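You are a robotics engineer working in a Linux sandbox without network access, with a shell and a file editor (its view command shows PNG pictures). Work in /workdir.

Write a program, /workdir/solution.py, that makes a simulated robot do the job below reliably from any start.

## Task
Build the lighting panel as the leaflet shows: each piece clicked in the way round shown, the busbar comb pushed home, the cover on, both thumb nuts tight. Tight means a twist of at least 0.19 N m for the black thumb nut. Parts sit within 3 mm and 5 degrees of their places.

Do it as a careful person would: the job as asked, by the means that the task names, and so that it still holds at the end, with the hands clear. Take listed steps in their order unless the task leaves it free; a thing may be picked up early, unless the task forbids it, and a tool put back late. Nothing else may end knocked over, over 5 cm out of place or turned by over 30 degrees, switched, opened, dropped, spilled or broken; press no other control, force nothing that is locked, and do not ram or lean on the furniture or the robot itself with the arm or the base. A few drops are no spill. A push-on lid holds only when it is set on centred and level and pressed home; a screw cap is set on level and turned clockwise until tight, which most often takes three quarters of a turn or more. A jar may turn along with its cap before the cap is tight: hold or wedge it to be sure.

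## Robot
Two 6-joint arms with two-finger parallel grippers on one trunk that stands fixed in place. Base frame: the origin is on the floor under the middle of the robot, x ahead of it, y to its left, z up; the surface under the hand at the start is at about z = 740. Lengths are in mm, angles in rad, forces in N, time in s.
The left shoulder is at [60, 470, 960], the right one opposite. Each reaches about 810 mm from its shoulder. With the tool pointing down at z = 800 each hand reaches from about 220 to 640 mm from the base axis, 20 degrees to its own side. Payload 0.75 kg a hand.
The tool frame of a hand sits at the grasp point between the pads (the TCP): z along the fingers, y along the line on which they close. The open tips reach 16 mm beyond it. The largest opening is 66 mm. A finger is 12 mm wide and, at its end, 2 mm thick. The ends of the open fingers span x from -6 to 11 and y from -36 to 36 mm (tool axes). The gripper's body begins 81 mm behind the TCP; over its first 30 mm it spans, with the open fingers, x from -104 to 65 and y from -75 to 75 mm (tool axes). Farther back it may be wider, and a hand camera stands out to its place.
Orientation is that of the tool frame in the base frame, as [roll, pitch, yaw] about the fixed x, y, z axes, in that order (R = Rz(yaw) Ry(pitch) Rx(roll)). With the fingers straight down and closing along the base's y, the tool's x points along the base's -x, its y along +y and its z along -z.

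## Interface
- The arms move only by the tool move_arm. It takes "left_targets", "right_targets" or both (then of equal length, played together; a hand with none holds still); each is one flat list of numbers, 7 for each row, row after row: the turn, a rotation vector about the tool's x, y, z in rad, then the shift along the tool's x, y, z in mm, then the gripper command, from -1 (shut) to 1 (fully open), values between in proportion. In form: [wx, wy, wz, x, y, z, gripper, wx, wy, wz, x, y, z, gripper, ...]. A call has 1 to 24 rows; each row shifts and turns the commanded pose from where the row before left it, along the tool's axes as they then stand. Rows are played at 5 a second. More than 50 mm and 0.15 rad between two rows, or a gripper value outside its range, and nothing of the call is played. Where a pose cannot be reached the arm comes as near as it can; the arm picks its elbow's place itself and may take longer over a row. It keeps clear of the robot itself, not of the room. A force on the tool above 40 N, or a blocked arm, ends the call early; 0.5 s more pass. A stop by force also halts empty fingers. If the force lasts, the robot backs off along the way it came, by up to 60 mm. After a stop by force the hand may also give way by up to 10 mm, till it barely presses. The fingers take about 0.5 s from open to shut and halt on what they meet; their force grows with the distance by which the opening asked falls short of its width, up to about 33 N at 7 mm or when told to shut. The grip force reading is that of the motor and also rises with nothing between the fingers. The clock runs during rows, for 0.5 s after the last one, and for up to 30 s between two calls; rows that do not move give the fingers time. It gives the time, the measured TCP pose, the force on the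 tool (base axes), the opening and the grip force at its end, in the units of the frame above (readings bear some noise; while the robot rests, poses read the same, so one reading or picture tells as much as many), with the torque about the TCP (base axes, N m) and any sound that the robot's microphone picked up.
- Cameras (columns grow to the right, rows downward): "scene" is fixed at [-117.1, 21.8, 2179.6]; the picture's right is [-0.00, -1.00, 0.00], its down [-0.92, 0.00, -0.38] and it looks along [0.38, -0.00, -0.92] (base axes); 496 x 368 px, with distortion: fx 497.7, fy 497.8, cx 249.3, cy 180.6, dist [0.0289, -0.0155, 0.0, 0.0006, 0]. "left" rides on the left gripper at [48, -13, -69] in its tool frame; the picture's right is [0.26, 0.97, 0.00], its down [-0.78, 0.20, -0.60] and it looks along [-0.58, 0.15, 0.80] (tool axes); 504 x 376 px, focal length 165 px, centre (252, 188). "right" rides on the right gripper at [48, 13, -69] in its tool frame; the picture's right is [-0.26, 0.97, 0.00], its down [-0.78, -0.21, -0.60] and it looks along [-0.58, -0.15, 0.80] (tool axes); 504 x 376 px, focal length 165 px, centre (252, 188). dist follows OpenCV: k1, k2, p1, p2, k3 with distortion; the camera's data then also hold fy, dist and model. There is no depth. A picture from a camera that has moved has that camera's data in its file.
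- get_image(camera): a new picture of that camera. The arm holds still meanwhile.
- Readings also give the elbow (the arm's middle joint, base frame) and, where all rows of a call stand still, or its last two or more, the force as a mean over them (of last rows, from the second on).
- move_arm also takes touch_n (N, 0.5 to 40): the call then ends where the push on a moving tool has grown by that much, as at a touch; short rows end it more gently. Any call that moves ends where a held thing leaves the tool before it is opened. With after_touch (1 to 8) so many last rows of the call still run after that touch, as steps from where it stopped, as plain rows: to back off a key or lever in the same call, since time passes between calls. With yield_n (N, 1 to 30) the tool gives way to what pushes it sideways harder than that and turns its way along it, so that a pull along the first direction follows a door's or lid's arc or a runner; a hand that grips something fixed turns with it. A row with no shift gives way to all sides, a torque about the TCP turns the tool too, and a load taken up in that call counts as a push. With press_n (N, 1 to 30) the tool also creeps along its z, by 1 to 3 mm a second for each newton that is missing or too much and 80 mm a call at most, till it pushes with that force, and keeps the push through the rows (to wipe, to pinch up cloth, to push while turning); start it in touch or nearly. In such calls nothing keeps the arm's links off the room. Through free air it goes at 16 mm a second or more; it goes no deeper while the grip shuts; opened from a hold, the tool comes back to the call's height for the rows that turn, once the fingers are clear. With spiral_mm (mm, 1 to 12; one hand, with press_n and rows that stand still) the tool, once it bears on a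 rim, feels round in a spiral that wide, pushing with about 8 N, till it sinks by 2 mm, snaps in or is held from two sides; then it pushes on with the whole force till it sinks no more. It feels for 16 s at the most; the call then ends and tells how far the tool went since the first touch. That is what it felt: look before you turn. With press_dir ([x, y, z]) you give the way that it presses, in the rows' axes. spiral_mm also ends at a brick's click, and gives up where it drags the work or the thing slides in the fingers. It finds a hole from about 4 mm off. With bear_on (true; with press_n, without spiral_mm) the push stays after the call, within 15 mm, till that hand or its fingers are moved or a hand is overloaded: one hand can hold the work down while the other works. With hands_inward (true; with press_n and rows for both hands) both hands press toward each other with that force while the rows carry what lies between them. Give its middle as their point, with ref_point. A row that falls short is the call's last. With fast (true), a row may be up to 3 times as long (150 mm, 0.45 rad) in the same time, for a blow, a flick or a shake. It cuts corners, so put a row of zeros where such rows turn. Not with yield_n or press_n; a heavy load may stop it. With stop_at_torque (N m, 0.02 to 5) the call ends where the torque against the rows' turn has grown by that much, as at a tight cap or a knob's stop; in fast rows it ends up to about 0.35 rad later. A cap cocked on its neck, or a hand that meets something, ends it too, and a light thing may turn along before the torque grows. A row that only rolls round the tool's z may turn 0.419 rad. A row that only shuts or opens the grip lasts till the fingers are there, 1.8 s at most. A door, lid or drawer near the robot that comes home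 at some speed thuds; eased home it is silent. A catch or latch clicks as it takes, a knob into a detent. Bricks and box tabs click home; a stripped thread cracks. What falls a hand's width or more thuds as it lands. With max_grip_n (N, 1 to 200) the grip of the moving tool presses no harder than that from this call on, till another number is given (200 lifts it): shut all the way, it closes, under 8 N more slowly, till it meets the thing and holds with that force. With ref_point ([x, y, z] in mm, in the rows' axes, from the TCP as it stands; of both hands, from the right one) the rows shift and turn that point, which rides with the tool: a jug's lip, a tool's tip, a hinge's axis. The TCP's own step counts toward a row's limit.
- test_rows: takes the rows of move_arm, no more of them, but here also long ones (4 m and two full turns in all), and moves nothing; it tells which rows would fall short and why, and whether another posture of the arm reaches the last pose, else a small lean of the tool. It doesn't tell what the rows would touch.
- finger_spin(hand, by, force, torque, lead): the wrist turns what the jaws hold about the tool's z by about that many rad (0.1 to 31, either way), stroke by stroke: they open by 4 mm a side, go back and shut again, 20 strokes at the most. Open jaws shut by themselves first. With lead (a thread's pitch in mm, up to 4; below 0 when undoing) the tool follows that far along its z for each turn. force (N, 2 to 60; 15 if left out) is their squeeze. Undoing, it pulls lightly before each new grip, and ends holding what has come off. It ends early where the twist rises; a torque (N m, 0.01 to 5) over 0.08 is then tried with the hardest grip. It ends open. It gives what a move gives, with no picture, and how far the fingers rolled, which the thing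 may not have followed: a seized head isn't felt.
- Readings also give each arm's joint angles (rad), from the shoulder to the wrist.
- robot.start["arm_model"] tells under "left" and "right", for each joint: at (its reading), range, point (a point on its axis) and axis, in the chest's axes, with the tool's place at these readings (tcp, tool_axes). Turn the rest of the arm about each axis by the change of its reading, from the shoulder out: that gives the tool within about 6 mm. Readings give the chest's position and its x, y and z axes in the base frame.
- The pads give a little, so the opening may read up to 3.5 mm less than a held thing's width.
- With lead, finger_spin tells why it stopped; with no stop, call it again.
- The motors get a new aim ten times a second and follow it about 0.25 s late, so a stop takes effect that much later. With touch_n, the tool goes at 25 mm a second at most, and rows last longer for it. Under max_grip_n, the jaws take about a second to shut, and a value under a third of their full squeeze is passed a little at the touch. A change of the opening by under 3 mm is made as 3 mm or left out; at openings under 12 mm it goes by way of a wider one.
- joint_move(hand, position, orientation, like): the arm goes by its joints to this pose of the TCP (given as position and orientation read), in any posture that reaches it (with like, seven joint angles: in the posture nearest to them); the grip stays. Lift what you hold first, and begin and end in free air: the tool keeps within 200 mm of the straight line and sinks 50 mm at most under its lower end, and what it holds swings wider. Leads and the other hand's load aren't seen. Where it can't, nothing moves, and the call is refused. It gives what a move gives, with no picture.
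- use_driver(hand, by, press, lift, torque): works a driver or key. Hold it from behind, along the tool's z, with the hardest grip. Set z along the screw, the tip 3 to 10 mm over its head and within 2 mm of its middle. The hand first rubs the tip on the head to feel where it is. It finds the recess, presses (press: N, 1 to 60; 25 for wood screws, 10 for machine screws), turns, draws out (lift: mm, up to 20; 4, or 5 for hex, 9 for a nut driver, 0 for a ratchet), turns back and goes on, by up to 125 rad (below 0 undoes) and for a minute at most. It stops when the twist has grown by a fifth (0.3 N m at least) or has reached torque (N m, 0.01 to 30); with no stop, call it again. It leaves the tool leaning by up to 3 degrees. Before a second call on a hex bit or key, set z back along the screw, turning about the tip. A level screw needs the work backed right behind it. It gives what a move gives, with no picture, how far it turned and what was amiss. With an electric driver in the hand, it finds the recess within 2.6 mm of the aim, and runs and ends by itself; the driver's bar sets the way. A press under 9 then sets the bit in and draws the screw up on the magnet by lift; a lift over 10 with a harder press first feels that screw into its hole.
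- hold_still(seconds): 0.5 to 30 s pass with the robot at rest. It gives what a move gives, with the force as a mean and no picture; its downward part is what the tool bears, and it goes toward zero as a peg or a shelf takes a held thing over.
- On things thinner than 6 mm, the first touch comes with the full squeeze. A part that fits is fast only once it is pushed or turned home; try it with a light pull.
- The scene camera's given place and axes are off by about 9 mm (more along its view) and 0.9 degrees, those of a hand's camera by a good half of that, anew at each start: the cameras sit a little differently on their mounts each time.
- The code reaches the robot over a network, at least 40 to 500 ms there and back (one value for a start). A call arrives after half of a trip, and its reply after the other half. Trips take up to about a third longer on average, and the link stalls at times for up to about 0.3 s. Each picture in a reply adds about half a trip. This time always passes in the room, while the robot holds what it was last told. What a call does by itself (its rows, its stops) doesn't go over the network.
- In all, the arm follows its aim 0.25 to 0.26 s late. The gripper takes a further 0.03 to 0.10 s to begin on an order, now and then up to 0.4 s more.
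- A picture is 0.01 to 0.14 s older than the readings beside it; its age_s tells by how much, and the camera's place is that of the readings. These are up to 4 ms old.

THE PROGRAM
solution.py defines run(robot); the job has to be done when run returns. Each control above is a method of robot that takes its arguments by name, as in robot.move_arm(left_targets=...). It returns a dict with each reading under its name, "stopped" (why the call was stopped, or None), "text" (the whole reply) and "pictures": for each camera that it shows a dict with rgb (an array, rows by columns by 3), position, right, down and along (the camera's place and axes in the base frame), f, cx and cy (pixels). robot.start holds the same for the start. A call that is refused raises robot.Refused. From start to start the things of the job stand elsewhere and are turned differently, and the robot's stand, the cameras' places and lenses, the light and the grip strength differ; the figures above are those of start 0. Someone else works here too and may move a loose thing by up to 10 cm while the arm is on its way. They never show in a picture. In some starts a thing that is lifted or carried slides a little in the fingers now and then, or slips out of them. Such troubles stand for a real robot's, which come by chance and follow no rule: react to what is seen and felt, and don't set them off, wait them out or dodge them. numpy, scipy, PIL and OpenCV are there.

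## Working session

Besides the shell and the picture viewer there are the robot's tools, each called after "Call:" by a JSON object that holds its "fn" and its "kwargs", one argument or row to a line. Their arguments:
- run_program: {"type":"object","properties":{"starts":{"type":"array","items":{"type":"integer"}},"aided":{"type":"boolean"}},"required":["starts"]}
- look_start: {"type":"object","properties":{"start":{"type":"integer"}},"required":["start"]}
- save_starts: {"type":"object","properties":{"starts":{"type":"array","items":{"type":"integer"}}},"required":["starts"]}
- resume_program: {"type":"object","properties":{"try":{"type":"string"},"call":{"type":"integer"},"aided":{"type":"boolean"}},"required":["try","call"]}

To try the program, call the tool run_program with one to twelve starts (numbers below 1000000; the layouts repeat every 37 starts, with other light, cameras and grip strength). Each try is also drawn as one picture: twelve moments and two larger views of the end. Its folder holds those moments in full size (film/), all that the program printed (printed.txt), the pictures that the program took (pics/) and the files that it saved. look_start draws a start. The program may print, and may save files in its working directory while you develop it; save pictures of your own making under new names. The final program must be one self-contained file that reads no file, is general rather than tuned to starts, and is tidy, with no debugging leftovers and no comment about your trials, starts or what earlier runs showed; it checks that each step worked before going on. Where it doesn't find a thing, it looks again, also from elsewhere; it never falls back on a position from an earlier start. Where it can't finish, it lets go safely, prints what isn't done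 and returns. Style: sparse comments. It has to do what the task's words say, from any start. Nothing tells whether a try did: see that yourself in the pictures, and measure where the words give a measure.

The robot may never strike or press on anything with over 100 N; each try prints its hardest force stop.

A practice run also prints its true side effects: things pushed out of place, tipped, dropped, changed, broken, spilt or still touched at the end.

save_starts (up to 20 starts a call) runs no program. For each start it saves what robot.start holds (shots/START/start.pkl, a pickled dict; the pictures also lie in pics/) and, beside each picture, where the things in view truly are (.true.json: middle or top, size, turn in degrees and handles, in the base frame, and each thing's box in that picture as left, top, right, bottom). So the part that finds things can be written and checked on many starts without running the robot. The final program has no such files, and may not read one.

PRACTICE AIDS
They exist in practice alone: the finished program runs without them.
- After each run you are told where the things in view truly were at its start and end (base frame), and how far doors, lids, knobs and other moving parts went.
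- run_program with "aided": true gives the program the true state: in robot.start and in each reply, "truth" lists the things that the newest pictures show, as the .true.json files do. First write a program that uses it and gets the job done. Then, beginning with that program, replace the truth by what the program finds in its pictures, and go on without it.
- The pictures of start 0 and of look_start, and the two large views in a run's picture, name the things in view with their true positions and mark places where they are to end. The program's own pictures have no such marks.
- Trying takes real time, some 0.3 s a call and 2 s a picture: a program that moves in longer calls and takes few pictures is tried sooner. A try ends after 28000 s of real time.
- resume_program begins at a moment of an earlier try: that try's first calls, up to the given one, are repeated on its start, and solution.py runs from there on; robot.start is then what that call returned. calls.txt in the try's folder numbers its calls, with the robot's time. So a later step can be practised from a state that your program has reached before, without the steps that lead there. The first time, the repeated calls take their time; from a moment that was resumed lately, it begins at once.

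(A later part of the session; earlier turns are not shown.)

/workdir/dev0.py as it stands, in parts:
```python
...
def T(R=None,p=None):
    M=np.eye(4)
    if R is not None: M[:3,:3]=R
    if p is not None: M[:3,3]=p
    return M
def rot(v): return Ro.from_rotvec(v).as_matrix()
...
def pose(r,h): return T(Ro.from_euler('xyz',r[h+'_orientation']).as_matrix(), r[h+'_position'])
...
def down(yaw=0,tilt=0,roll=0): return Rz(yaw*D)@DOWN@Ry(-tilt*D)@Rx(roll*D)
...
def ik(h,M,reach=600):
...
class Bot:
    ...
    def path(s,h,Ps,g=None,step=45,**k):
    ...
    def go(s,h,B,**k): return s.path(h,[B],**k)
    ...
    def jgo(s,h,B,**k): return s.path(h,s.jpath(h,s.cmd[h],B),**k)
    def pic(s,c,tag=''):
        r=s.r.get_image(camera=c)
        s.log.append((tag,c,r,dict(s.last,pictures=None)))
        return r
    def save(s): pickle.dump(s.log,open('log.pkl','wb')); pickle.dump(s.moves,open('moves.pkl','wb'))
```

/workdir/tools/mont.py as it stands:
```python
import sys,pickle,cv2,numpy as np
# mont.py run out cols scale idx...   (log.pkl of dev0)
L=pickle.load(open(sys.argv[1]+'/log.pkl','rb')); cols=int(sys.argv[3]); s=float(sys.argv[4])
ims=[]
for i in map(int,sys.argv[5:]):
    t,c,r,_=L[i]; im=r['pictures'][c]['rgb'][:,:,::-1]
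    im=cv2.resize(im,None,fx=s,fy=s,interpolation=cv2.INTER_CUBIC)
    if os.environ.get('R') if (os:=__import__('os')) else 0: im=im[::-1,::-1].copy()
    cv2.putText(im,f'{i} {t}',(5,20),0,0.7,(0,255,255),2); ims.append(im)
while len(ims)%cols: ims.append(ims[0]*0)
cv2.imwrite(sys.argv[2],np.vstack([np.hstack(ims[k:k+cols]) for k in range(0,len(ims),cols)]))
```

Call:
{"fn": "run_program", "kwargs": {
  "starts": [0,1,2,3]
}}

```text
start 0: the program crashed; ended at 0 s after 0 calls; force stops 0; side effects: none; picture: runs/006_start0/film.png
truly, at the start (base frame, mm): busbar comb middle [332.0, 77.0, 748.0], turned 89.0 degrees; white panel cover middle [408.0, 410.0, 766.0], turned -91.0 degrees; blue neutral bar middle [574.0, 322.0, 748.0], turned -150.0 degrees; green earth bar middle [698.0, 419.0, 748.0], turned -154.0 degrees; red main switch middle [504.0, -431.0, 758.0], turned 16.0 degrees; black earth leakage trip middle [407.0, -116.0, 758.0], turned -13.0 degrees; green breaker middle [367.0, -265.0, 778.0], turned -91.0 degrees; green breaker middle [597.0, -148.0, 778.0], turned -80.0 degrees; yellow breaker middle [398.0, -327.0, 778.0], turned -68.0 degrees; blue breaker middle [334.0, -210.0, 778.0], turned -81.0 degrees; blue breaker middle [521.0, -268.0, 778.0], turned -107.0 degrees; grey time switch middle [634.0, -293.0, 758.0], turned -170.0 degrees; white blanking piece middle [320.0, -61.0, 749.0], turned -166.0 degrees; black end stop middle [636.0, -68.0, 745.0], turned -52.0 degrees; black thumb nut middle [766.0, -360.0, 748.0], turned 75.0 degrees; black thumb nut middle [555.0, -335.0, 748.0], turned 175.0 degrees
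truly, at the end (base frame, mm): busbar comb middle [332.0, 77.0, 748.0], turned 89.0 degrees; white panel cover middle [408.0, 410.0, 766.0], turned -91.0 degrees; blue neutral bar middle [574.0, 322.0, 748.0], turned -150.0 degrees; green earth bar middle [698.0, 419.0, 748.0], turned -154.0 degrees; red main switch middle [504.0, -431.0, 758.0], turned 16.0 degrees; black earth leakage trip middle [407.0, -116.0, 758.0], turned -13.0 degrees; green breaker middle [367.0, -265.0, 778.0], turned -91.0 degrees; green breaker middle [597.0, -148.0, 778.0], turned -80.0 degrees; yellow breaker middle [398.0, -327.0, 778.0], turned -68.0 degrees; blue breaker middle [334.0, -210.0, 778.0], turned -81.0 degrees; blue breaker middle [521.0, -268.0, 778.0], turned -107.0 degrees; grey time switch middle [634.0, -293.0, 758.0], turned -170.0 degrees; white blanking piece middle [320.0, -61.0, 749.0], turned -166.0 degrees; black end stop middle [636.0, -68.0, 745.0], turned -52.0 degrees; black thumb nut middle [766.0, -360.0, 748.0], turned 75.0 degrees; black thumb nut middle [555.0, -335.0, 748.0], turned 175.0 degrees
Traceback (most recent call last):
  File "solution.py", line 7, in run
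    b.jgo(h,P)
    ~~~~~^^^^^
  File "/workdir/dev0.py", line 63, in jgo
    def jgo(s,h,B,**k): return s.path(h,s.jpath(h,s.cmd[h],B),**k)
                                        ~~~~~~~^^^^^^^^^^^^^^
  File "/workdir/dev0.py", line 61, in jpath
    n=int(np.ceil(np.abs(qb-qa).max()/0.12))+1
                         ~~^~~
TypeError: unsupported operand type(s) for -: 'NoneType' and 'float'

start 1: the program crashed; ended at 0 s after 0 calls; force stops 0; side effects: none; picture: runs/006_start1/film.png
truly, at the start (base frame, mm): busbar comb middle [287.0, 54.0, 748.0], turned -98.0 degrees; white panel cover middle [357.0, 440.0, 766.0], turned 91.0 degrees; blue neutral bar middle [564.0, 581.0, 748.0], turned 64.0 degrees; green earth bar middle [697.0, 365.0, 748.0], turned 134.0 degrees; red main switch middle [557.0, -158.0, 758.0], turned -10.0 degrees; black earth leakage trip middle [277.0, 204.0, 758.0], turned 171.0 degrees; green breaker middle [327.0, -190.0, 778.0], turned -93.0 degrees; green breaker middle [431.0, -82.0, 778.0], turned -76.0 degrees; yellow breaker middle [340.0, -274.0, 778.0], turned -102.0 degrees; blue breaker middle [316.0, -128.0, 778.0], turned -80.0 degrees; blue breaker middle [442.0, -232.0, 778.0], turned -99.0 degrees; grey time switch middle [405.0, -362.0, 758.0], turned 116.0 degrees; white blanking piece middle [587.0, -384.0, 749.0], turned 47.0 degrees; black end stop middle [576.0, 97.0, 745.0], turned 23.0 degrees; black thumb nut middle [340.0, -79.0, 748.0], turned 8.0 degrees; black thumb nut middle [259.0, -266.0, 748.0], turned -69.0 degrees
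truly, at the end (base frame, mm): busbar comb middle [287.0, 54.0, 748.0], turned -98.0 degrees; white panel cover middle [357.0, 440.0, 766.0], turned 91.0 degrees; blue neutral bar middle [564.0, 581.0, 748.0], turned 64.0 degrees; green earth bar middle [697.0, 365.0, 748.0], turned 134.0 degrees; red main switch middle [557.0, -158.0, 758.0], turned -10.0 degrees; black earth leakage trip middle [277.0, 204.0, 758.0], turned 171.0 degrees; green breaker middle [327.0, -190.0, 778.0], turned -93.0 degrees; green breaker middle [431.0, -82.0, 778.0], turned -76.0 degrees; yellow breaker middle [340.0, -274.0, 778.0], turned -102.0 degrees; blue breaker middle [316.0, -128.0, 778.0], turned -80.0 degrees; blue breaker middle [442.0, -232.0, 778.0], turned -99.0 degrees; grey time switch middle [405.0, -362.0, 758.0], turned 116.0 degrees; white blanking piece middle [587.0, -384.0, 749.0], turned 47.0 degrees; black end stop middle [576.0, 97.0, 745.0], turned 23.0 degrees; black thumb nut middle [340.0, -79.0, 748.0], turned 8.0 degrees; black thumb nut middle [259.0, -266.0, 748.0], turned -69.0 degrees
Traceback (most recent call last):
  File "solution.py", line 7, in run
    b.jgo(h,P)
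    ~~~~~^^^^^
  File "/workdir/dev0.py", line 63, in jgo
    def jgo(s,h,B,**k): return s.path(h,s.jpath(h,s.cmd[h],B),**k)
                                        ~~~~~~~^^^^^^^^^^^^^^
  File "/workdir/dev0.py", line 61, in jpath
    n=int(np.ceil(np.abs(qb-qa).max()/0.12))+1
                         ~~^~~
TypeError: unsupported operand type(s) for -: 'NoneType' and 'float'

start 2: the program crashed; ended at 0 s after 0 calls; force stops 0; side effects: none; picture: runs/006_start2/film.png
truly, at the start (base frame, mm): busbar comb middle [279.0, 20.0, 748.0], turned 77.0 degrees; white panel cover middle [391.0, 489.0, 766.0], turned -89.0 degrees; blue neutral bar middle [724.0, 515.0, 748.0], turned 78.0 degrees; green earth bar middle [601.0, 327.0, 748.0], turned 102.0 degrees; red main switch middle [576.0, -67.0, 758.0], turned -77.0 degrees; black earth leakage trip middle [330.0, -104.0, 778.0], turned -93.0 degrees; green breaker middle [317.0, -206.0, 778.0], turned -104.0 degrees; green breaker middle [456.0, -101.0, 778.0], turned -93.0 degrees; yellow breaker middle [382.0, -293.0, 778.0], turned -81.0 degrees; blue breaker middle [414.0, -54.0, 778.0], turned -96.0 degrees; blue breaker middle [441.0, -224.0, 778.0], turned -95.0 degrees; grey time switch middle [585.0, 58.0, 758.0], turned -154.0 degrees; white blanking piece middle [608.0, -368.0, 749.0], turned 170.0 degrees; black end stop middle [556.0, -270.0, 745.0], turned -34.0 degrees; black thumb nut middle [677.0, -219.0, 748.0], turned 21.0 degrees; black thumb nut middle [283.0, -349.0, 748.0], turned 66.0 degrees
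truly, at the end (base frame, mm): busbar comb middle [279.0, 20.0, 748.0], turned 77.0 degrees; white panel cover middle [391.0, 489.0, 766.0], turned -89.0 degrees; blue neutral bar middle [724.0, 515.0, 748.0], turned 78.0 degrees; green earth bar middle [601.0, 327.0, 748.0], turned 102.0 degrees; red main switch middle [576.0, -67.0, 758.0], turned -77.0 degrees; black earth leakage trip middle [330.0, -104.0, 778.0], turned -93.0 degrees; green breaker middle [317.0, -206.0, 778.0], turned -104.0 degrees; green breaker middle [456.0, -101.0, 778.0], turned -93.0 degrees; yellow breaker middle [382.0, -293.0, 778.0], turned -81.0 degrees; blue breaker middle [414.0, -54.0, 778.0], turned -96.0 degrees; blue breaker middle [441.0, -224.0, 778.0], turned -95.0 degrees; grey time switch middle [585.0, 58.0, 758.0], turned -154.0 degrees; white blanking piece middle [608.0, -368.0, 749.0], turned 170.0 degrees; black end stop middle [556.0, -270.0, 745.0], turned -34.0 degrees; black thumb nut middle [677.0, -219.0, 748.0], turned 21.0 degrees; black thumb nut middle [283.0, -349.0, 748.0], turned 66.0 degrees
Traceback (most recent call last):
  File "solution.py", line 7, in run
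    b.jgo(h,P)
    ~~~~~^^^^^
  File "/workdir/dev0.py", line 63, in jgo
    def jgo(s,h,B,**k): return s.path(h,s.jpath(h,s.cmd[h],B),**k)
                                        ~~~~~~~^^^^^^^^^^^^^^
  File "/workdir/dev0.py", line 61, in jpath
    n=int(np.ceil(np.abs(qb-qa).max()/0.12))+1
                         ~~^~~
TypeError: unsupported operand type(s) for -: 'NoneType' and 'float'

start 3: the program crashed; ended at 0 s after 0 calls; force stops 0; side effects: none; picture: runs/006_start3/film.png
truly, at the start (base frame, mm): busbar comb middle [261.0, 43.0, 748.0], turned 89.0 degrees; white panel cover middle [411.0, 541.0, 766.0], turned 6.0 degrees; blue neutral bar middle [320.0, 327.0, 748.0], turned -60.0 degrees; green earth bar middle [707.0, 422.0, 748.0], turned -88.0 degrees; red main switch middle [572.0, -200.0, 758.0], turned 112.0 degrees; black earth leakage trip middle [520.0, -374.0, 758.0], turned 28.0 degrees; green breaker middle [435.0, -131.0, 778.0], turned -88.0 degrees; green breaker middle [420.0, -78.0, 778.0], turned -106.0 degrees; yellow breaker middle [338.0, -249.0, 778.0], turned -77.0 degrees; blue breaker middle [320.0, -150.0, 778.0], turned -100.0 degrees; blue breaker middle [422.0, -181.0, 778.0], turned -73.0 degrees; grey time switch middle [603.0, -18.0, 758.0], turned 1.0 degrees; white blanking piece middle [707.0, -284.0, 749.0], turned -36.0 degrees; black end stop middle [323.0, -71.0, 745.0], turned 26.0 degrees; black thumb nut middle [533.0, -102.0, 748.0], turned 122.0 degrees; black thumb nut middle [437.0, -253.0, 748.0], turned 153.0 degrees
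truly, at the end (base frame, mm): busbar comb middle [261.0, 43.0, 748.0], turned 89.0 degrees; white panel cover middle [411.0, 541.0, 766.0], turned 6.0 degrees; blue neutral bar middle [320.0, 327.0, 748.0], turned -60.0 degrees; green earth bar middle [707.0, 422.0, 748.0], turned -88.0 degrees; red main switch middle [572.0, -200.0, 758.0], turned 112.0 degrees; black earth leakage trip middle [520.0, -374.0, 758.0], turned 28.0 degrees; green breaker middle [435.0, -131.0, 778.0], turned -88.0 degrees; green breaker middle [420.0, -78.0, 778.0], turned -106.0 degrees; yellow breaker middle [338.0, -249.0, 778.0], turned -77.0 degrees; blue breaker middle [320.0, -150.0, 778.0], turned -100.0 degrees; blue breaker middle [422.0, -181.0, 778.0], turned -73.0 degrees; grey time switch middle [603.0, -18.0, 758.0], turned 1.0 degrees; white blanking piece middle [707.0, -284.0, 749.0], turned -36.0 degrees; black end stop middle [323.0, -71.0, 745.0], turned 26.0 degrees; black thumb nut middle [533.0, -102.0, 748.0], turned 122.0 degrees; black thumb nut middle [437.0, -253.0, 748.0], turned 153.0 degrees
Traceback (most recent call last):
  File "solution.py", line 7, in run
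    b.jgo(h,P)
    ~~~~~^^^^^
  File "/workdir/dev0.py", line 63, in jgo
    def jgo(s,h,B,**k): return s.path(h,s.jpath(h,s.cmd[h],B),**k)
                                        ~~~~~~~^^^^^^^^^^^^^^
  File "/workdir/dev0.py", line 61, in jpath
    n=int(np.ceil(np.abs(qb-qa).max()/0.12))+1
                         ~~^~~
TypeError: unsupported operand type(s) for -: 'NoneType' and 'float'
```

```bash
cd /workdir; cat > solution.py <<'E'
import sys; sys.path.insert(0,'/workdir')
from dev0 import *
def poses(s): return [T(down(0,100),[400,s*470,1330]),T(down(0,-25),[440,s*400,920]),T(down(s*40,-25),[450,s*300,910])]
def run(robot):
    b=Bot(robot); t0=time.time()
    for h,s in(('left',1),('right',-1)):
        for k,P in enumerate(poses(s)[1:]):
            b.jgo(h,P)
            for g in (1,0.5,0,-0.5,-1):
                b.go(h,P,g=g); b.last=robot.hold_still(seconds=0.5); b.pic(h,f'{k}')
            b.go(h,P,g=1)
        b.jgo(h,T(down(0),[250,s*620,1100]))
    b.save(); print(len(b.log),time.time()-t0)
E
python3 -c "
from solution import *
for h,s in(('left',1),('right',-1)): print([ik(h,P) for P in poses(s)])"
```

```text
[None, array([-0.14959347,  0.46245954,  1.45114085, -0.06327826,  1.6598607 ,
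       -0.14139384]), array([-0.2492228 ,  0.4728253 ,  1.4694064 , -0.352034  ,  1.47159903,
       -0.86369381])]
[None, array([0.14959347, 0.46245954, 1.45114085, 0.06327826, 1.6598607 ,
       0.14139384]), array([0.2492228 , 0.4728253 , 1.4694064 , 0.352034  , 1.47159903,
       0.86369381])]
```

Call:
{"fn": "run_program", "kwargs": {
  "starts": [0,3],
  "aided": true
}}

```text
start 0: the program ran to its end; ended at 67 s after 70 calls; force stops 0; side effects: none; picture: runs/007_start0/film.png
truly, at the start (base frame, mm): busbar comb middle [332.0, 77.0, 748.0], turned 89.0 degrees; white panel cover middle [408.0, 410.0, 766.0], turned -91.0 degrees; blue neutral bar middle [574.0, 322.0, 748.0], turned -150.0 degrees; green earth bar middle [698.0, 419.0, 748.0], turned -154.0 degrees; red main switch middle [504.0, -431.0, 758.0], turned 16.0 degrees; black earth leakage trip middle [407.0, -116.0, 758.0], turned -13.0 degrees; green breaker middle [367.0, -265.0, 778.0], turned -91.0 degrees; green breaker middle [597.0, -148.0, 778.0], turned -80.0 degrees; yellow breaker middle [398.0, -327.0, 778.0], turned -68.0 degrees; blue breaker middle [334.0, -210.0, 778.0], turned -81.0 degrees; blue breaker middle [521.0, -268.0, 778.0], turned -107.0 degrees; grey time switch middle [634.0, -293.0, 758.0], turned -170.0 degrees; white blanking piece middle [320.0, -61.0, 749.0], turned -166.0 degrees; black end stop middle [636.0, -68.0, 745.0], turned -52.0 degrees; black thumb nut middle [766.0, -360.0, 748.0], turned 75.0 degrees; black thumb nut middle [555.0, -335.0, 748.0], turned 175.0 degrees
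truly, at the end (base frame, mm): busbar comb middle [332.0, 77.0, 748.0], turned 89.0 degrees; white panel cover middle [408.0, 410.0, 766.0], turned -91.0 degrees; blue neutral bar middle [574.0, 322.0, 748.0], turned -150.0 degrees; green earth bar middle [698.0, 419.0, 748.0], turned -154.0 degrees; red main switch middle [504.0, -431.0, 758.0], turned 16.0 degrees; black earth leakage trip middle [407.0, -116.0, 758.0], turned -13.0 degrees; green breaker middle [367.0, -265.0, 778.0], turned -91.0 degrees; green breaker middle [597.0, -148.0, 778.0], turned -80.0 degrees; yellow breaker middle [398.0, -327.0, 778.0], turned -68.0 degrees; blue breaker middle [334.0, -210.0, 778.0], turned -81.0 degrees; blue breaker middle [521.0, -268.0, 778.0], turned -107.0 degrees; grey time switch middle [634.0, -293.0, 758.0], turned -170.0 degrees; white blanking piece middle [320.0, -61.0, 749.0], turned -166.0 degrees; black end stop middle [636.0, -68.0, 745.0], turned -52.0 degrees; black thumb nut middle [766.0, -360.0, 748.0], turned 75.0 degrees; black thumb nut middle [555.0, -335.0, 748.0], turned 175.0 degrees
20 24.638524770736694

start 3: the program ran to its end; ended at 77 s after 70 calls; force stops 0; side effects: none; picture: runs/007_start3/film.png
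truly, at the start (base frame, mm): busbar comb middle [261.0, 43.0, 748.0], turned 89.0 degrees; white panel cover middle [411.0, 541.0, 766.0], turned 6.0 degrees; blue neutral bar middle [320.0, 327.0, 748.0], turned -60.0 degrees; green earth bar middle [707.0, 422.0, 748.0], turned -88.0 degrees; red main switch middle [572.0, -200.0, 758.0], turned 112.0 degrees; black earth leakage trip middle [520.0, -374.0, 758.0], turned 28.0 degrees; green breaker middle [435.0, -131.0, 778.0], turned -88.0 degrees; green breaker middle [420.0, -78.0, 778.0], turned -106.0 degrees; yellow breaker middle [338.0, -249.0, 778.0], turned -77.0 degrees; blue breaker middle [320.0, -150.0, 778.0], turned -100.0 degrees; blue breaker middle [422.0, -181.0, 778.0], turned -73.0 degrees; grey time switch middle [603.0, -18.0, 758.0], turned 1.0 degrees; white blanking piece middle [707.0, -284.0, 749.0], turned -36.0 degrees; black end stop middle [323.0, -71.0, 745.0], turned 26.0 degrees; black thumb nut middle [533.0, -102.0, 748.0], turned 122.0 degrees; black thumb nut middle [437.0, -253.0, 748.0], turned 153.0 degrees
truly, at the end (base frame, mm): busbar comb middle [261.0, 43.0, 748.0], turned 89.0 degrees; white panel cover middle [411.0, 541.0, 766.0], turned 6.0 degrees; blue neutral bar middle [320.0, 327.0, 748.0], turned -60.0 degrees; green earth bar middle [707.0, 422.0, 748.0], turned -88.0 degrees; red main switch middle [572.0, -200.0, 758.0], turned 112.0 degrees; black earth leakage trip middle [520.0, -374.0, 758.0], turned 28.0 degrees; green breaker middle [435.0, -131.0, 778.0], turned -88.0 degrees; green breaker middle [420.0, -78.0, 778.0], turned -106.0 degrees; yellow breaker middle [338.0, -249.0, 778.0], turned -77.0 degrees; blue breaker middle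 [320.0, -150.0, 778.0], turned -100.0 degrees; blue breaker middle [422.0, -181.0, 778.0], turned -73.0 degrees; grey time switch middle [603.0, -18.0, 758.0], turned 1.0 degrees; white blanking piece middle [707.0, -284.0, 749.0], turned -36.0 degrees; black end stop middle [323.0, -71.0, 745.0], turned 26.0 degrees; black thumb nut middle [533.0, -102.0, 748.0], turned 122.0 degrees; black thumb nut middle [437.0, -253.0, 748.0], turned 153.0 degrees
20 26.939253330230713
```

```bash
cd /workdir;  python3 tools/mont.py runs/007_start0 v/a.png 2 2 5 7 8 9
```

```text
(no output)
```

View /workdir/v/a.png

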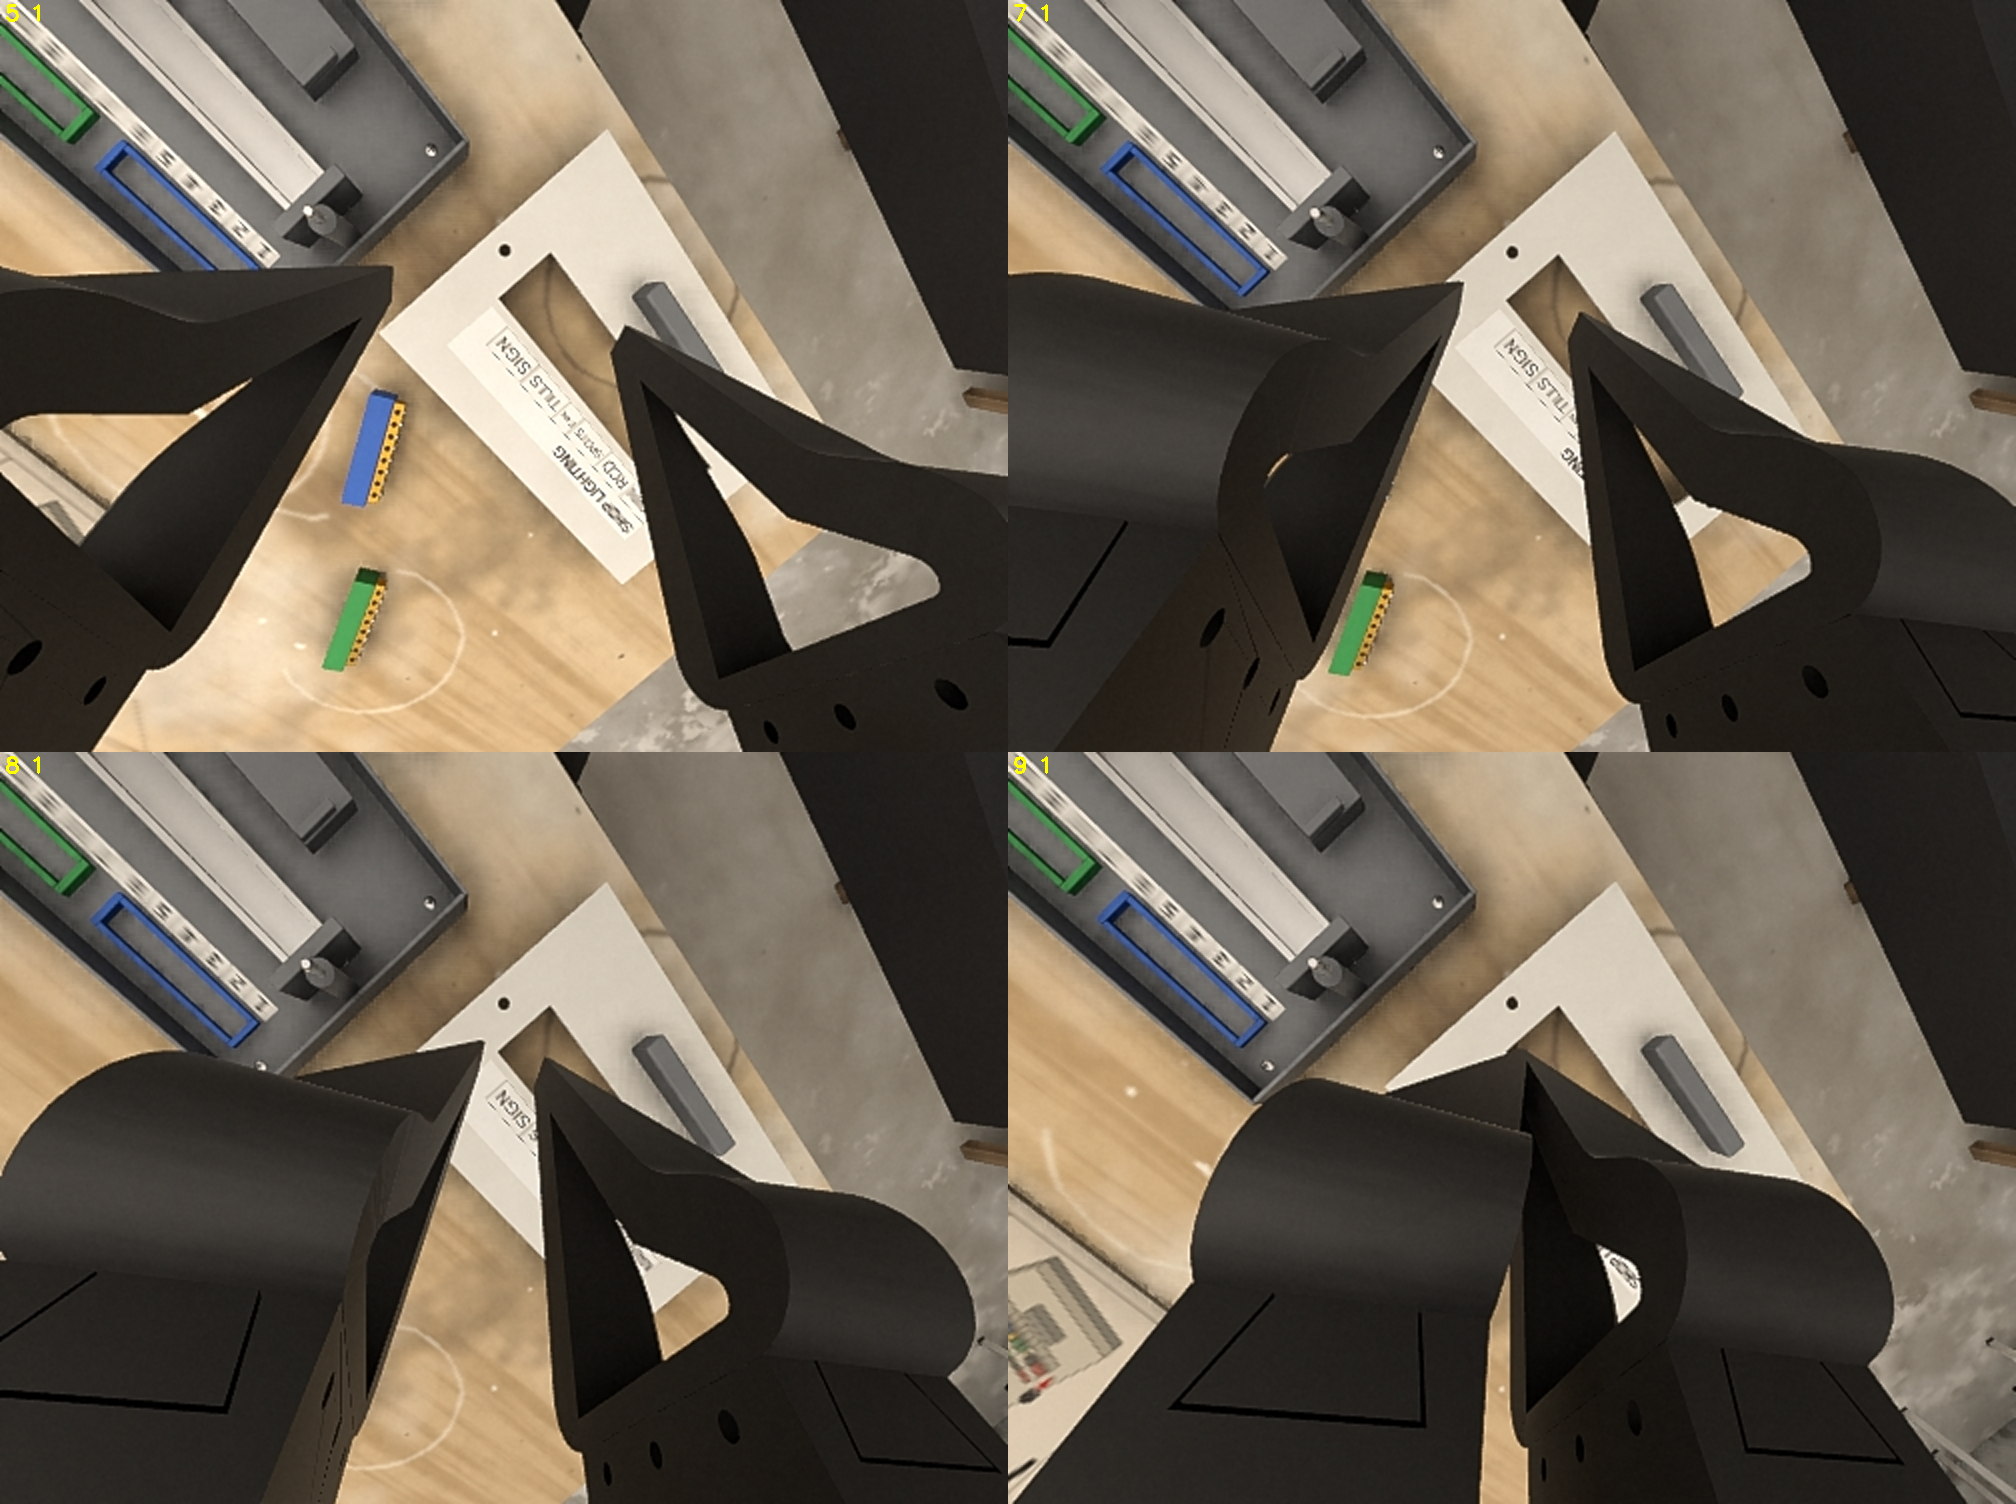

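```bash
cd /workdir; cat > tools/fing0.py <<'E'
import sys; sys.path.insert(0,'/workdir')
from dev0 import *
np.set_printoptions(precision=2,suppress=True,linewidth=170)
for h in('left','right'):
    A=[]
    for s in range(37):
        d=pickle.load(open(f'shots/{s}/start.pkl','rb')); c=d['pictures'][h]; R=pose(d,h)[:3,:3]
        A.append(np.r_[R.T@(c['position']-d[h+'_position']),R.T@c['right'],R.T@c['down'],R.T@c['along']])
    print(h,np.mean(A,0).round(4).tolist(),np.std(A,0)[:3])
for run in('007_start0','007_start3'):
  L=pickle.load(open(f'runs/{run}/log.pkl','rb'))
  for t,h,r,l in L[::3]:
    c=r['pictures'][h]; R=pose(l,h)[:3,:3]; print(h,l[h+'_width'],R.T@(c['position']-l[h+'_position']))
Rc=np.array([[0.256,0.967,0],[-0.776,0.205,-0.596],[-0.577,0.153,0.803]]).T; c=np.array([47.5,-13,-68.7])
def tri(obs):
    A=[];b=[]
    for u,v,w,s in obs:
        d=Rc@[(u/2-252)/165.2,(v/2-188)/165.2,1]; d/=np.linalg.norm(d); o=c-[0,s*w/2,0]
        d=d*[1,s,1];o=o*[1,s,1]
        P=np.eye(3)-np.outer(d,d); A.append(P); b.append(P@o)
    A=np.vstack(A);b=np.concatenate(b); x=np.linalg.lstsq(A,b,rcond=None)[0]; return x,np.abs(A@x-b).max()
print('tip+',tri([(392,267,66,-1),(455,283,33,-1),(484,290,16.5,-1),(626,325,66,1),(575,312,33,1),(549,306,16.5,1)]))
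print('tip-',tri([(392,300,66,-1),(611,348,66,1),(560,338,33,1),(535,335,16.5,1)]))
print('holecorner',tri([(170,632,66,-1),(305,643,33,-1),(718,679,66,1),(626,670,33,1),(577,666,16.5,1),(519,660,0,1)]))
print('holetip',tri([(361,318,66,-1),(638,380,66,1),(580,365,33,1),(551,360,16.5,1)]))
print('screw1',tri([(95,690,66,-1),(770,731,66,1),(663,725,33,1),(608,722,16.5,1),(536,718,0,1)]))
print('screw2',tri([(25,657,66,-1),(845,716,66,1),(722,707,33,1),(656,703,16.5,1),(572,697,0,1)]))
print('screw3',tri([(950,694,66,1),(807,682,33,1),(729,674,16.5,1),(626,665,0,1)]))
print('kink',tri([(790,518,66,1),(685,500,33,1),(567,478,0,1),(345,443,33,-1)]))
print('kink2',tri([(790,447,66,1),(712,432,33,1),(660,420,16.5,1),(200,322,66,-1),(355,358,33,-1)]))
print('blockcorner',tri([(1888-1008,610,33,1),(968-0,1352-752,16.5,1)]),tri([(968,600,16.5,1),(860,612,0,1),(188,532,0,-1)]))
print('blockin',tri([(800,572,33,1)[:0]+(860,612,33,1),(770,595,16.5,1),(662,575,0,1),(218,532,33,-1),(342,555,16.5,-1),(485,565,0,-1)]))
E
python3 tools/fing0.py
```

```text
left [47.6992, -12.6712, -68.5323, 0.2563, 0.9666, -0.0001, -0.7756, 0.2056, -0.5968, -0.5768, 0.1531, 0.8024] [1.05 1.6  0.24]
right [47.7654, 12.6349, -70.1036, -0.256, 0.9667, -0.0001, -0.7759, -0.2055, -0.5964, -0.5766, -0.1526, 0.8027] [0.32 0.3  0.15]
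left 66.0 [ 46.68 -11.12 -69.13]
left 17.2 [ 46.44 -11.25 -69.29]
left 49.8 [ 45.85 -12.05 -69.06]
left 0.0 [ 45.95 -11.77 -69.26]
right 33.0 [ 47.45  12.99 -70.31]
right 66.0 [ 47.85  12.89 -70.38]
right 15.8 [ 47.65  12.84 -70.35]
left 65.9 [ 46.26 -11.18 -69.3 ]
left 17.2 [ 46.24 -11.12 -69.28]
left 49.9 [ 45.68 -12.38 -69.47]
left 0.0 [ 45.85 -12.29 -69.59]
right 33.1 [ 47.6   12.39 -70.38]
right 65.9 [ 47.84  12.83 -69.93]
right 16.8 [ 47.47  12.91 -70.34]
tip+ (array([11.94,  1.06, 18.73]), np.float64(0.371446129675133))
tip- (array([ 2.19,  0.64, 19.77]), np.float64(0.7396861748654757))
holecorner (array([-14.77,   7.55, -54.13]), np.float64(1.5663495547142263))
holetip (array([4.03, 3.29, 3.25]), np.float64(0.5319450282558225))
screw1 (array([ -6.64,   6.38, -61.23]), np.float64(1.399516590663838))
screw2 (array([  5.67,   6.02, -61.36]), np.float64(1.3167024629444875))
screw3 (array([ 17.59,   5.11, -61.56]), np.float64(0.3693285153205643))
kink (array([ 13.89,   5.93, -41.88]), np.float64(1.2516155256551649))
kink2 (array([ 20.28,   9.48, -33.5 ]), np.float64(0.6277859167385671))
blockcorner (array([ 63.2 , -55.9 , -76.48]), np.float64(0.5723391012315631)) (array([ 24.76,  25.6 , -58.01]), np.float64(1.4232994765821765))
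blockin (array([ 22.87,   8.38, -57.59]), np.float64(1.2341559667226676))
```

```bash
cd /workdir; cat > tools/fing1.py <<'E'
import sys; sys.path.insert(0,'/workdir')
from dev0 import *
import cv2
from scipy.optimize import least_squares
from scipy.sparse import lil_matrix
np.set_printoptions(precision=2,suppress=True,linewidth=170)
F=165.2
def nominal(h):
    s=1 if h=='left' else -1
    R=np.array([[0.2562*s,0.9666,0],[-0.7757,0.2056*s,-0.5966],[-0.5767,0.1529*s,0.8025]]).T
    return T(Ro.from_matrix(R).as_matrix(),[47.7,-12.65*s,-68.5 if s>0 else -70.1])
def cam(h,x): N=nominal(h); return T(rot(x[3:]*D)@N[:3,:3],N[:3,3]+x[:3])
def proj(C,P):
    Q=(P-C[:3,3])@C[:3,:3]; return Q[...,:2]/Q[...,2:]*F+[251.5,187.5]
imgs=[];cams=[]
for s in range(37):
    d=pickle.load(open(f'shots/{s}/start.pkl','rb'))
    for h in('left','right'):
        cams.append(h); imgs.append((len(cams)-1,66,d['pictures'][h]['rgb']))
for run,s in(('007_start0',0),('007_start3',3)):
    for t,h,r,l in pickle.load(open(f'runs/{run}/log.pkl','rb')):
        if l[h+'_width']>10: imgs.append((2*s+(h=='right'),l[h+'_width'],r['pictures'][h]['rgb']))
imgs=[(c,w,cv2.GaussianBlur(im.astype(np.float32).mean(2),(0,0),0.6)) for c,w,im in imgs]
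def segs(g,w,s):
    P1,P2=g[0:3],g[3:6]; B1=np.r_[g[6:8],-45]; B2=np.r_[g[8:10],-20]; P3=np.r_[g[10:12],g[2]]
    S=np.array([[P2,B1],[B2,P3],[P1,P2]]); S=S+[0,w/2,0]; return S*[1,s,1]
g=np.array([7,0,16,-3,0,16,-22,4,14,17,7,1.5])
# outer edge from manual picks
def ray(u,v,w,s):
    C=cam('left',np.array([-5,0,-3,0,0,0.])); d=C[:3,:3]@[(u/2-252)/F,(v/2-188)/F,1]; t=(-20-C[2,3])/d[2]; p=C[:3,3]+t*d; return p[0],p[1]*s-w/2
def onz(a,b,w,s,z): return [ray(*(np.array(a)+t*(np.array(b)-a)),w,s) for t in(0.3,0.6,1)]
print(onz((392,267),(80,270),66,-1,0),onz((626,325),(870,455),66,1,0),onz((549,306),(745,425),16.5,1,0))
X=np.zeros((len(cams),6))
def measure(ci,w,im,g,x,R):
    C=cam(cams[ci],x); out=[]
    for s in(-1,1):
        S=segs(g,w,s); U=proj(C,S); mid=proj(C,np.array([3,s*(w/2+8),-15.]))
        facing=s*(s*w/2-C[1,3])>9
        for k,(a,b) in enumerate(U):
            if k!=1 and not facing: continue
            L=np.linalg.norm(b-a); t=(b-a)/L; n=np.array([-t[1],t[0]])
            if (mid-a)@n>0: n=-n
            ts=np.arange(3,L-2.5,1.5 if k==2 else 5)
            if k==1: ts=ts[ts>L-90]
            if len(ts)==0: continue
            p=a+ts[:,None]*t; o=np.arange(-R-2,R+2.1,0.5)
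            M=(p[:,None]+o[None,:,None]*n).astype(np.float32)
            v=cv2.remap(im,M[...,0],M[...,1],cv2.INTER_LINEAR,borderMode=cv2.BORDER_REPLICATE)
            d=np.zeros_like(v); d[:,2:-2]=v[:,4:]-v[:,:-4]; sc=d.copy(); sc[:,6:]*=v[:,:-6]<75
            j=np.clip(np.minimum(sc,1e9).argmax(1),3,len(o)-4); i=np.arange(len(j))
            den=d[i,j-1]-2*d[i,j]+d[i,j+1]; sub=np.clip(0.5*(d[i,j-1]-d[i,j+1])/np.minimum(den,-1e-3),-1,1)
            ok=(d[i,j]>25)&(p[:,0]>3)&(p[:,0]<500)&(p[:,1]<372)
            q=p+(o[j]+0.5*sub)[:,None]*n
            if ok.any(): out.append((s,k,q[ok]))
    return out
def resid(ci,w,obs,g,x):
    C=cam(cams[ci],x); r=[np.zeros(0)]; U={s:proj(C,segs(g,w,s)) for s in(-1,1)}
    for s,k,q in obs:
        a,b=U[s][k]; t=(b-a)/np.linalg.norm(b-a); r.append((q-a)@[-t[1],t[0]])
    return np.concatenate(r)
X[0,:3]=[-5,0,-3]
def solve(R,fs,free,which):
    global g
    O=[measure(c,w,im,g,X[c],R) if c in which else [] for c,w,im in imgs]
    for it in range(5):
        n=12+X.size; H=np.zeros((n,n)); b=np.zeros(n); allr=[]
        for (c,w,im),o in zip(imgs,O):
            if not o: continue
            r=resid(c,w,o,g,X[c]); J=np.array([(resid(c,w,o,g+e[:12]*1e-3,X[c]+e[12:]*1e-3)-r)*1e3 for e in np.eye(18)]).T
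            W=1/(1+(r/fs)**2)**2/0.5**2; ix=np.r_[0:12,12+6*c:18+6*c]; H[np.ix_(ix,ix)]+=J.T@(J*W[:,None]); b[ix]+=J.T@(W*r); allr.append(r)
        pw=np.r_[np.full(12,1/free**2),np.tile([1/9]*3+[1/0.16]*3,len(X))]; H+=np.diag(pw); b[12:]+=pw[12:]*X.ravel()
        d=-np.linalg.solve(H,b); g=g+d[:12]; X[:]+=d[12:].reshape(-1,6)
    r=np.concatenate(allr); print(R,len(r),np.median(abs(r)),(abs(r)<1).mean(),g)
    return O
for R,fs in((25,12),(12,5),(6,2),(3,1)): solve(R,fs,1.,[0])
for R,fs in((25,12),(20,8),(12,5),(8,3)): solve(R,fs,1e-3,range(74))
for R,fs in((8,3),(5,2),(3,1),(3,.7),(3,.7)): O=solve(R,fs,1.,range(74))
print(X.mean(0),X.std(0)); print(X[:8]); print(X[::2].mean(0),X[1::2].mean(0))
pickle.dump((g,X),open('fing.pkl','wb'))
out=[]
for i in(0,1,76,77,84,86):
    c,w,im=imgs[i]; v=cv2.cvtColor(cv2.resize(im.astype(np.uint8),None,fx=1.3,fy=1.3),8)
    for s in(-1,1):
        for a,b in proj(cam(cams[c],X[c]),segs(g,w,s)): cv2.line(v,tuple(((a+.5)*1.3).astype(int)),tuple(((b+.5)*1.3).astype(int)),(0,0,255))
    out.append(v)
cv2.imwrite('v/a.png',np.vstack([np.hstack(out[:3]),np.hstack(out[3:])]))
print([round(float(np.median(abs(resid(c,w,o,g,X[c])))),2) for (c,w,im),o in zip(imgs,O)])
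E
python3 tools/fing1.py
```

```text
[(np.float64(17.802723851484025), np.float64(6.278932992385407)), (np.float64(13.900278283041853), np.float64(20.450911550200495)), (np.float64(8.677226532616977), np.float64(39.41875520494969))] [(np.float64(17.88257912773925), np.float64(-0.8788521661999837)), (np.float64(13.185848366265503), np.float64(19.594935320000708)), (np.float64(5.36389416574837), np.float64(53.692062909646154))] [(np.float64(17.935367924632057), np.float64(5.02805956610141)), (np.float64(13.479120300551404), np.float64(19.62219923186074)), (np.float64(6.285674696607394), np.float64(43.18061848457439))]
25 688 0.15790271228736713 0.9520348837209303 [  7.    -0.44  15.47  -1.52  -0.22  15.55 -23.99   6.24  15.59  17.7    8.54   2.02]
12 710 0.12400049902499188 0.9661971830985916 [  7.    -0.42  15.52  -0.96  -0.13  15.99 -23.32   6.2   16.18  17.78   9.01   2.2 ]
6 699 0.11906603475482551 0.9713876967095851 [  7.02  -0.24  15.94  -0.32  -0.14  16.02 -22.83   6.21  16.71  17.75   9.33   2.4 ]
3 692 0.11479183772200849 0.9783236994219653 [  7.02  -0.13  16.19   0.18  -0.15  16.14 -22.42   6.2   17.12  17.84   9.75   2.26]
25 9163 0.19837186906953314 0.897522645421805 [  7.02  -0.13  16.19   0.18  -0.15  16.14 -22.42   6.2   17.12  17.84   9.75   2.26]
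20 9233 0.1528129216291786 0.9381566121520633 [  7.02  -0.13  16.19   0.18  -0.15  16.14 -22.42   6.2   17.12  17.84   9.75   2.26]
12 9280 0.12083070826253044 0.950323275862069 [  7.02  -0.13  16.19   0.18  -0.15  16.14 -22.42   6.2   17.12  17.84   9.74   2.26]
8 9283 0.10382931398328699 0.9580954432834213 [  7.02  -0.13  16.19   0.18  -0.15  16.14 -22.42   6.2   17.12  17.84   9.74   2.26]
8 9281 0.0991925376593419 0.957978666092016 [  7.02  -0.04  15.28  -0.86  -0.07  15.35 -22.98   6.11  15.91  17.49   8.6    2.45]
5 9164 0.09505921533071525 0.9668267132256656 [  7.02  -0.    15.36  -0.85  -0.07  15.28 -22.97   6.1   15.89  17.48   8.58   2.37]
3 9148 0.09061136154709115 0.9740926978574552 [  7.02   0.    15.36  -0.85  -0.07  15.29 -22.95   6.09  15.89  17.44   8.57   2.36]
3 9138 0.08921898734027456 0.9748303786386517 [  7.02   0.    15.36  -0.86  -0.07  15.32 -22.92   6.08  15.89  17.42   8.57   2.38]
3 9133 0.08878644521603518 0.9745976130515712 [  7.02   0.    15.36  -0.85  -0.07  15.3  -22.93   6.08  15.9   17.42   8.57   2.37]
[ 0.    0.16  0.    0.03 -0.   -0.01] [3.88 3.1  4.84 0.28 0.27 0.32]
[[-3.85  0.75 -1.72  0.33 -0.14  0.21]
 [ 2.49  2.56  3.54  0.09  0.18 -0.2 ]
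 [-7.04 -0.41 16.37  0.14  0.34 -0.51]
 [ 0.02 -2.97  2.27  0.47 -0.05  0.48]
 [ 4.74 -1.33 -0.5  -0.02  0.29 -0.02]
 [-4.14  0.53  3.02 -0.5   0.31 -0.05]
 [ 7.28  5.19 -2.38 -0.55  0.49  0.1 ]
 [ 7.32  3.69 -5.42  0.35  0.21  0.17]]
[ 0.08  0.04 -0.98 -0.07  0.   -0.11] [-0.08  0.27  0.98  0.12 -0.    0.1 ]
[0.09, 0.13, 0.1, 0.1, 0.08, 0.1, 0.12, 0.08, 0.08, 0.08, 0.08, 0.06, 0.06, 0.08, 0.1, 0.08, 0.09, 0.12, 0.08, 0.06, 0.08, 0.09, 0.07, 0.12, 0.1, 0.11, 0.11, 0.07, 0.07, 0.08, 0.09, 0.07, 0.07, 0.13, 0.09, 0.09, 0.08, 0.08, 0.06, 0.09, 0.07, 0.08, 0.09, 0.08, 0.12, 0.07, 0.07, 0.1, 0.08, 0.08, 0.09, 0.1, 0.07, 0.11, 0.1, 0.09, 0.09, 0.06, 0.08, 0.09, 0.08, 0.12, 0.09, 0.08, 0.08, 0.08, 0.08, 0.1, 0.05, 0.1, 0.08, 0.04, 0.05, 0.1, 0.09, 0.16, 0.06, 0.15, 0.1, 0.15, 0.09, 0.12, 0.09, 0.11, 0.09, 0.19, 0.09, 0.11, 0.09, 0.24, 0.07, 0.09, 0.07, 0.16, 0.09, 0.1, 0.1, 0.13, 0.09, 0.06, 0.09, 0.16, 0.08, 0.07, 0.06, 0.08]
```

View /workdir/v/a.png

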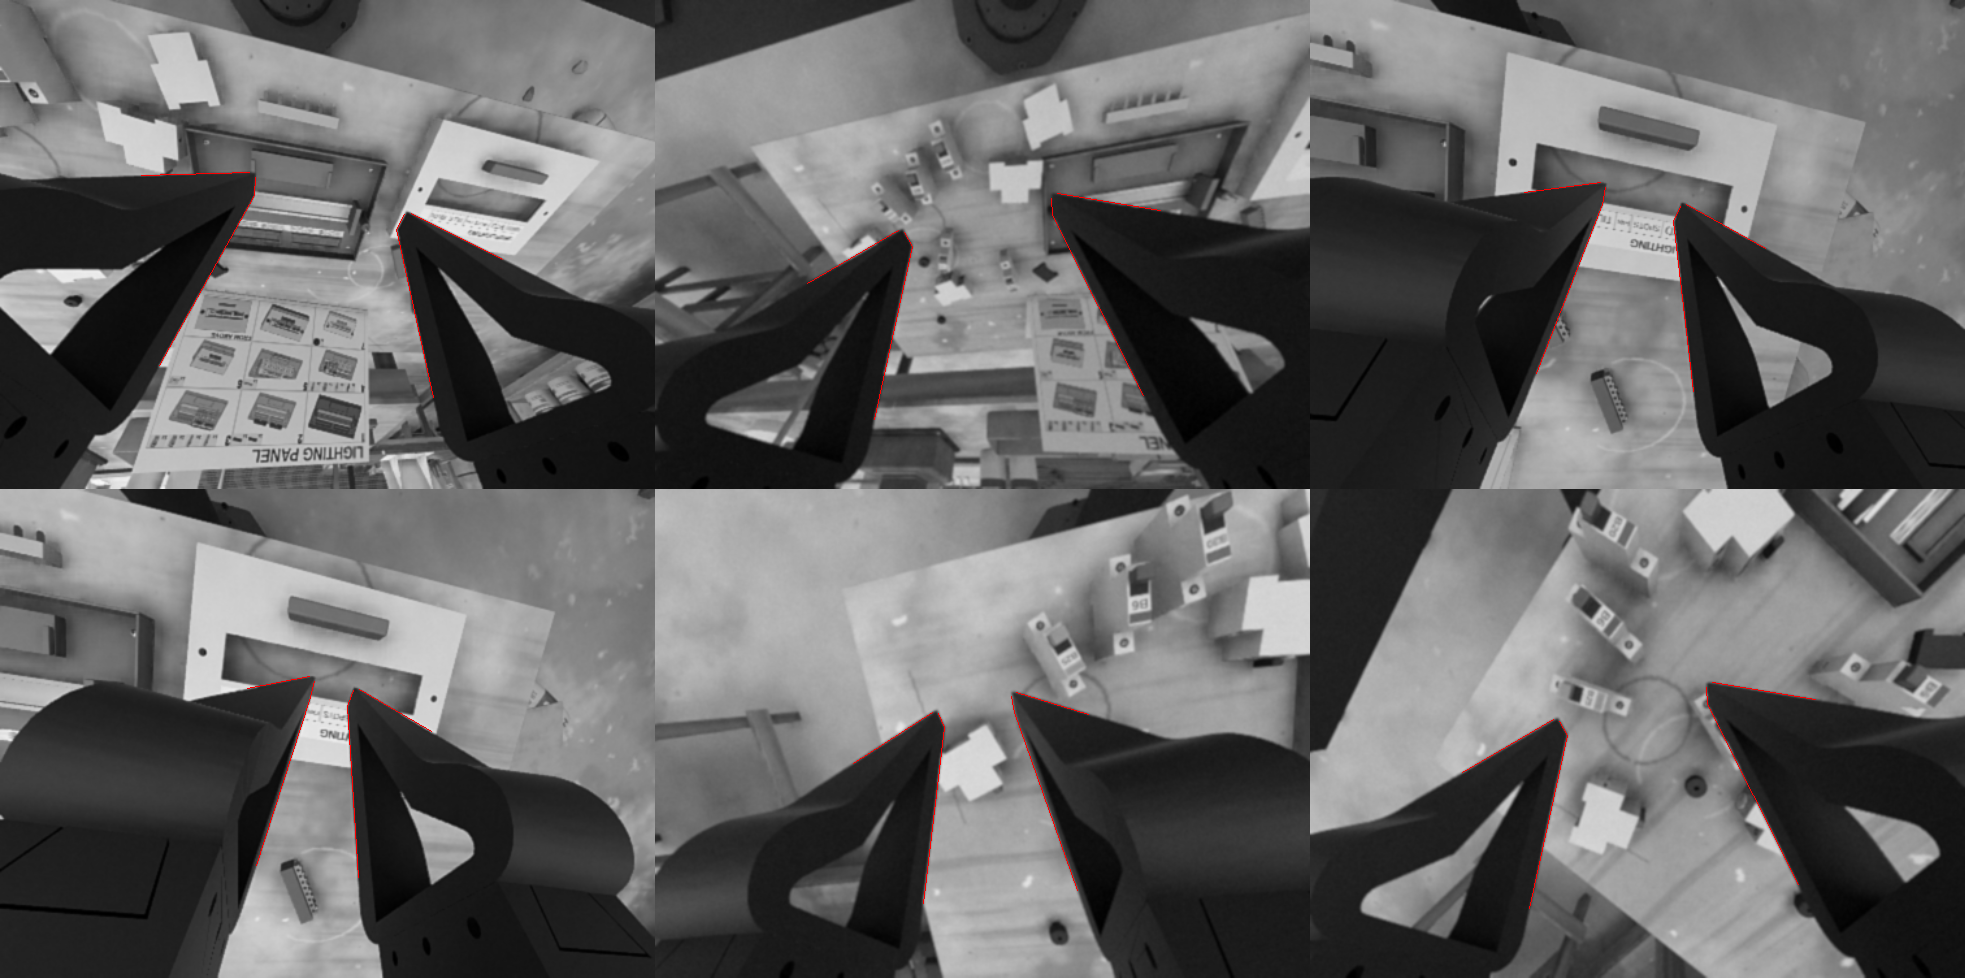

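```bash
cd /workdir
python3 tools/mont.py runs/005_start0 v/a.png 2 2 10 7 31 30
```

```text
(no output)
```

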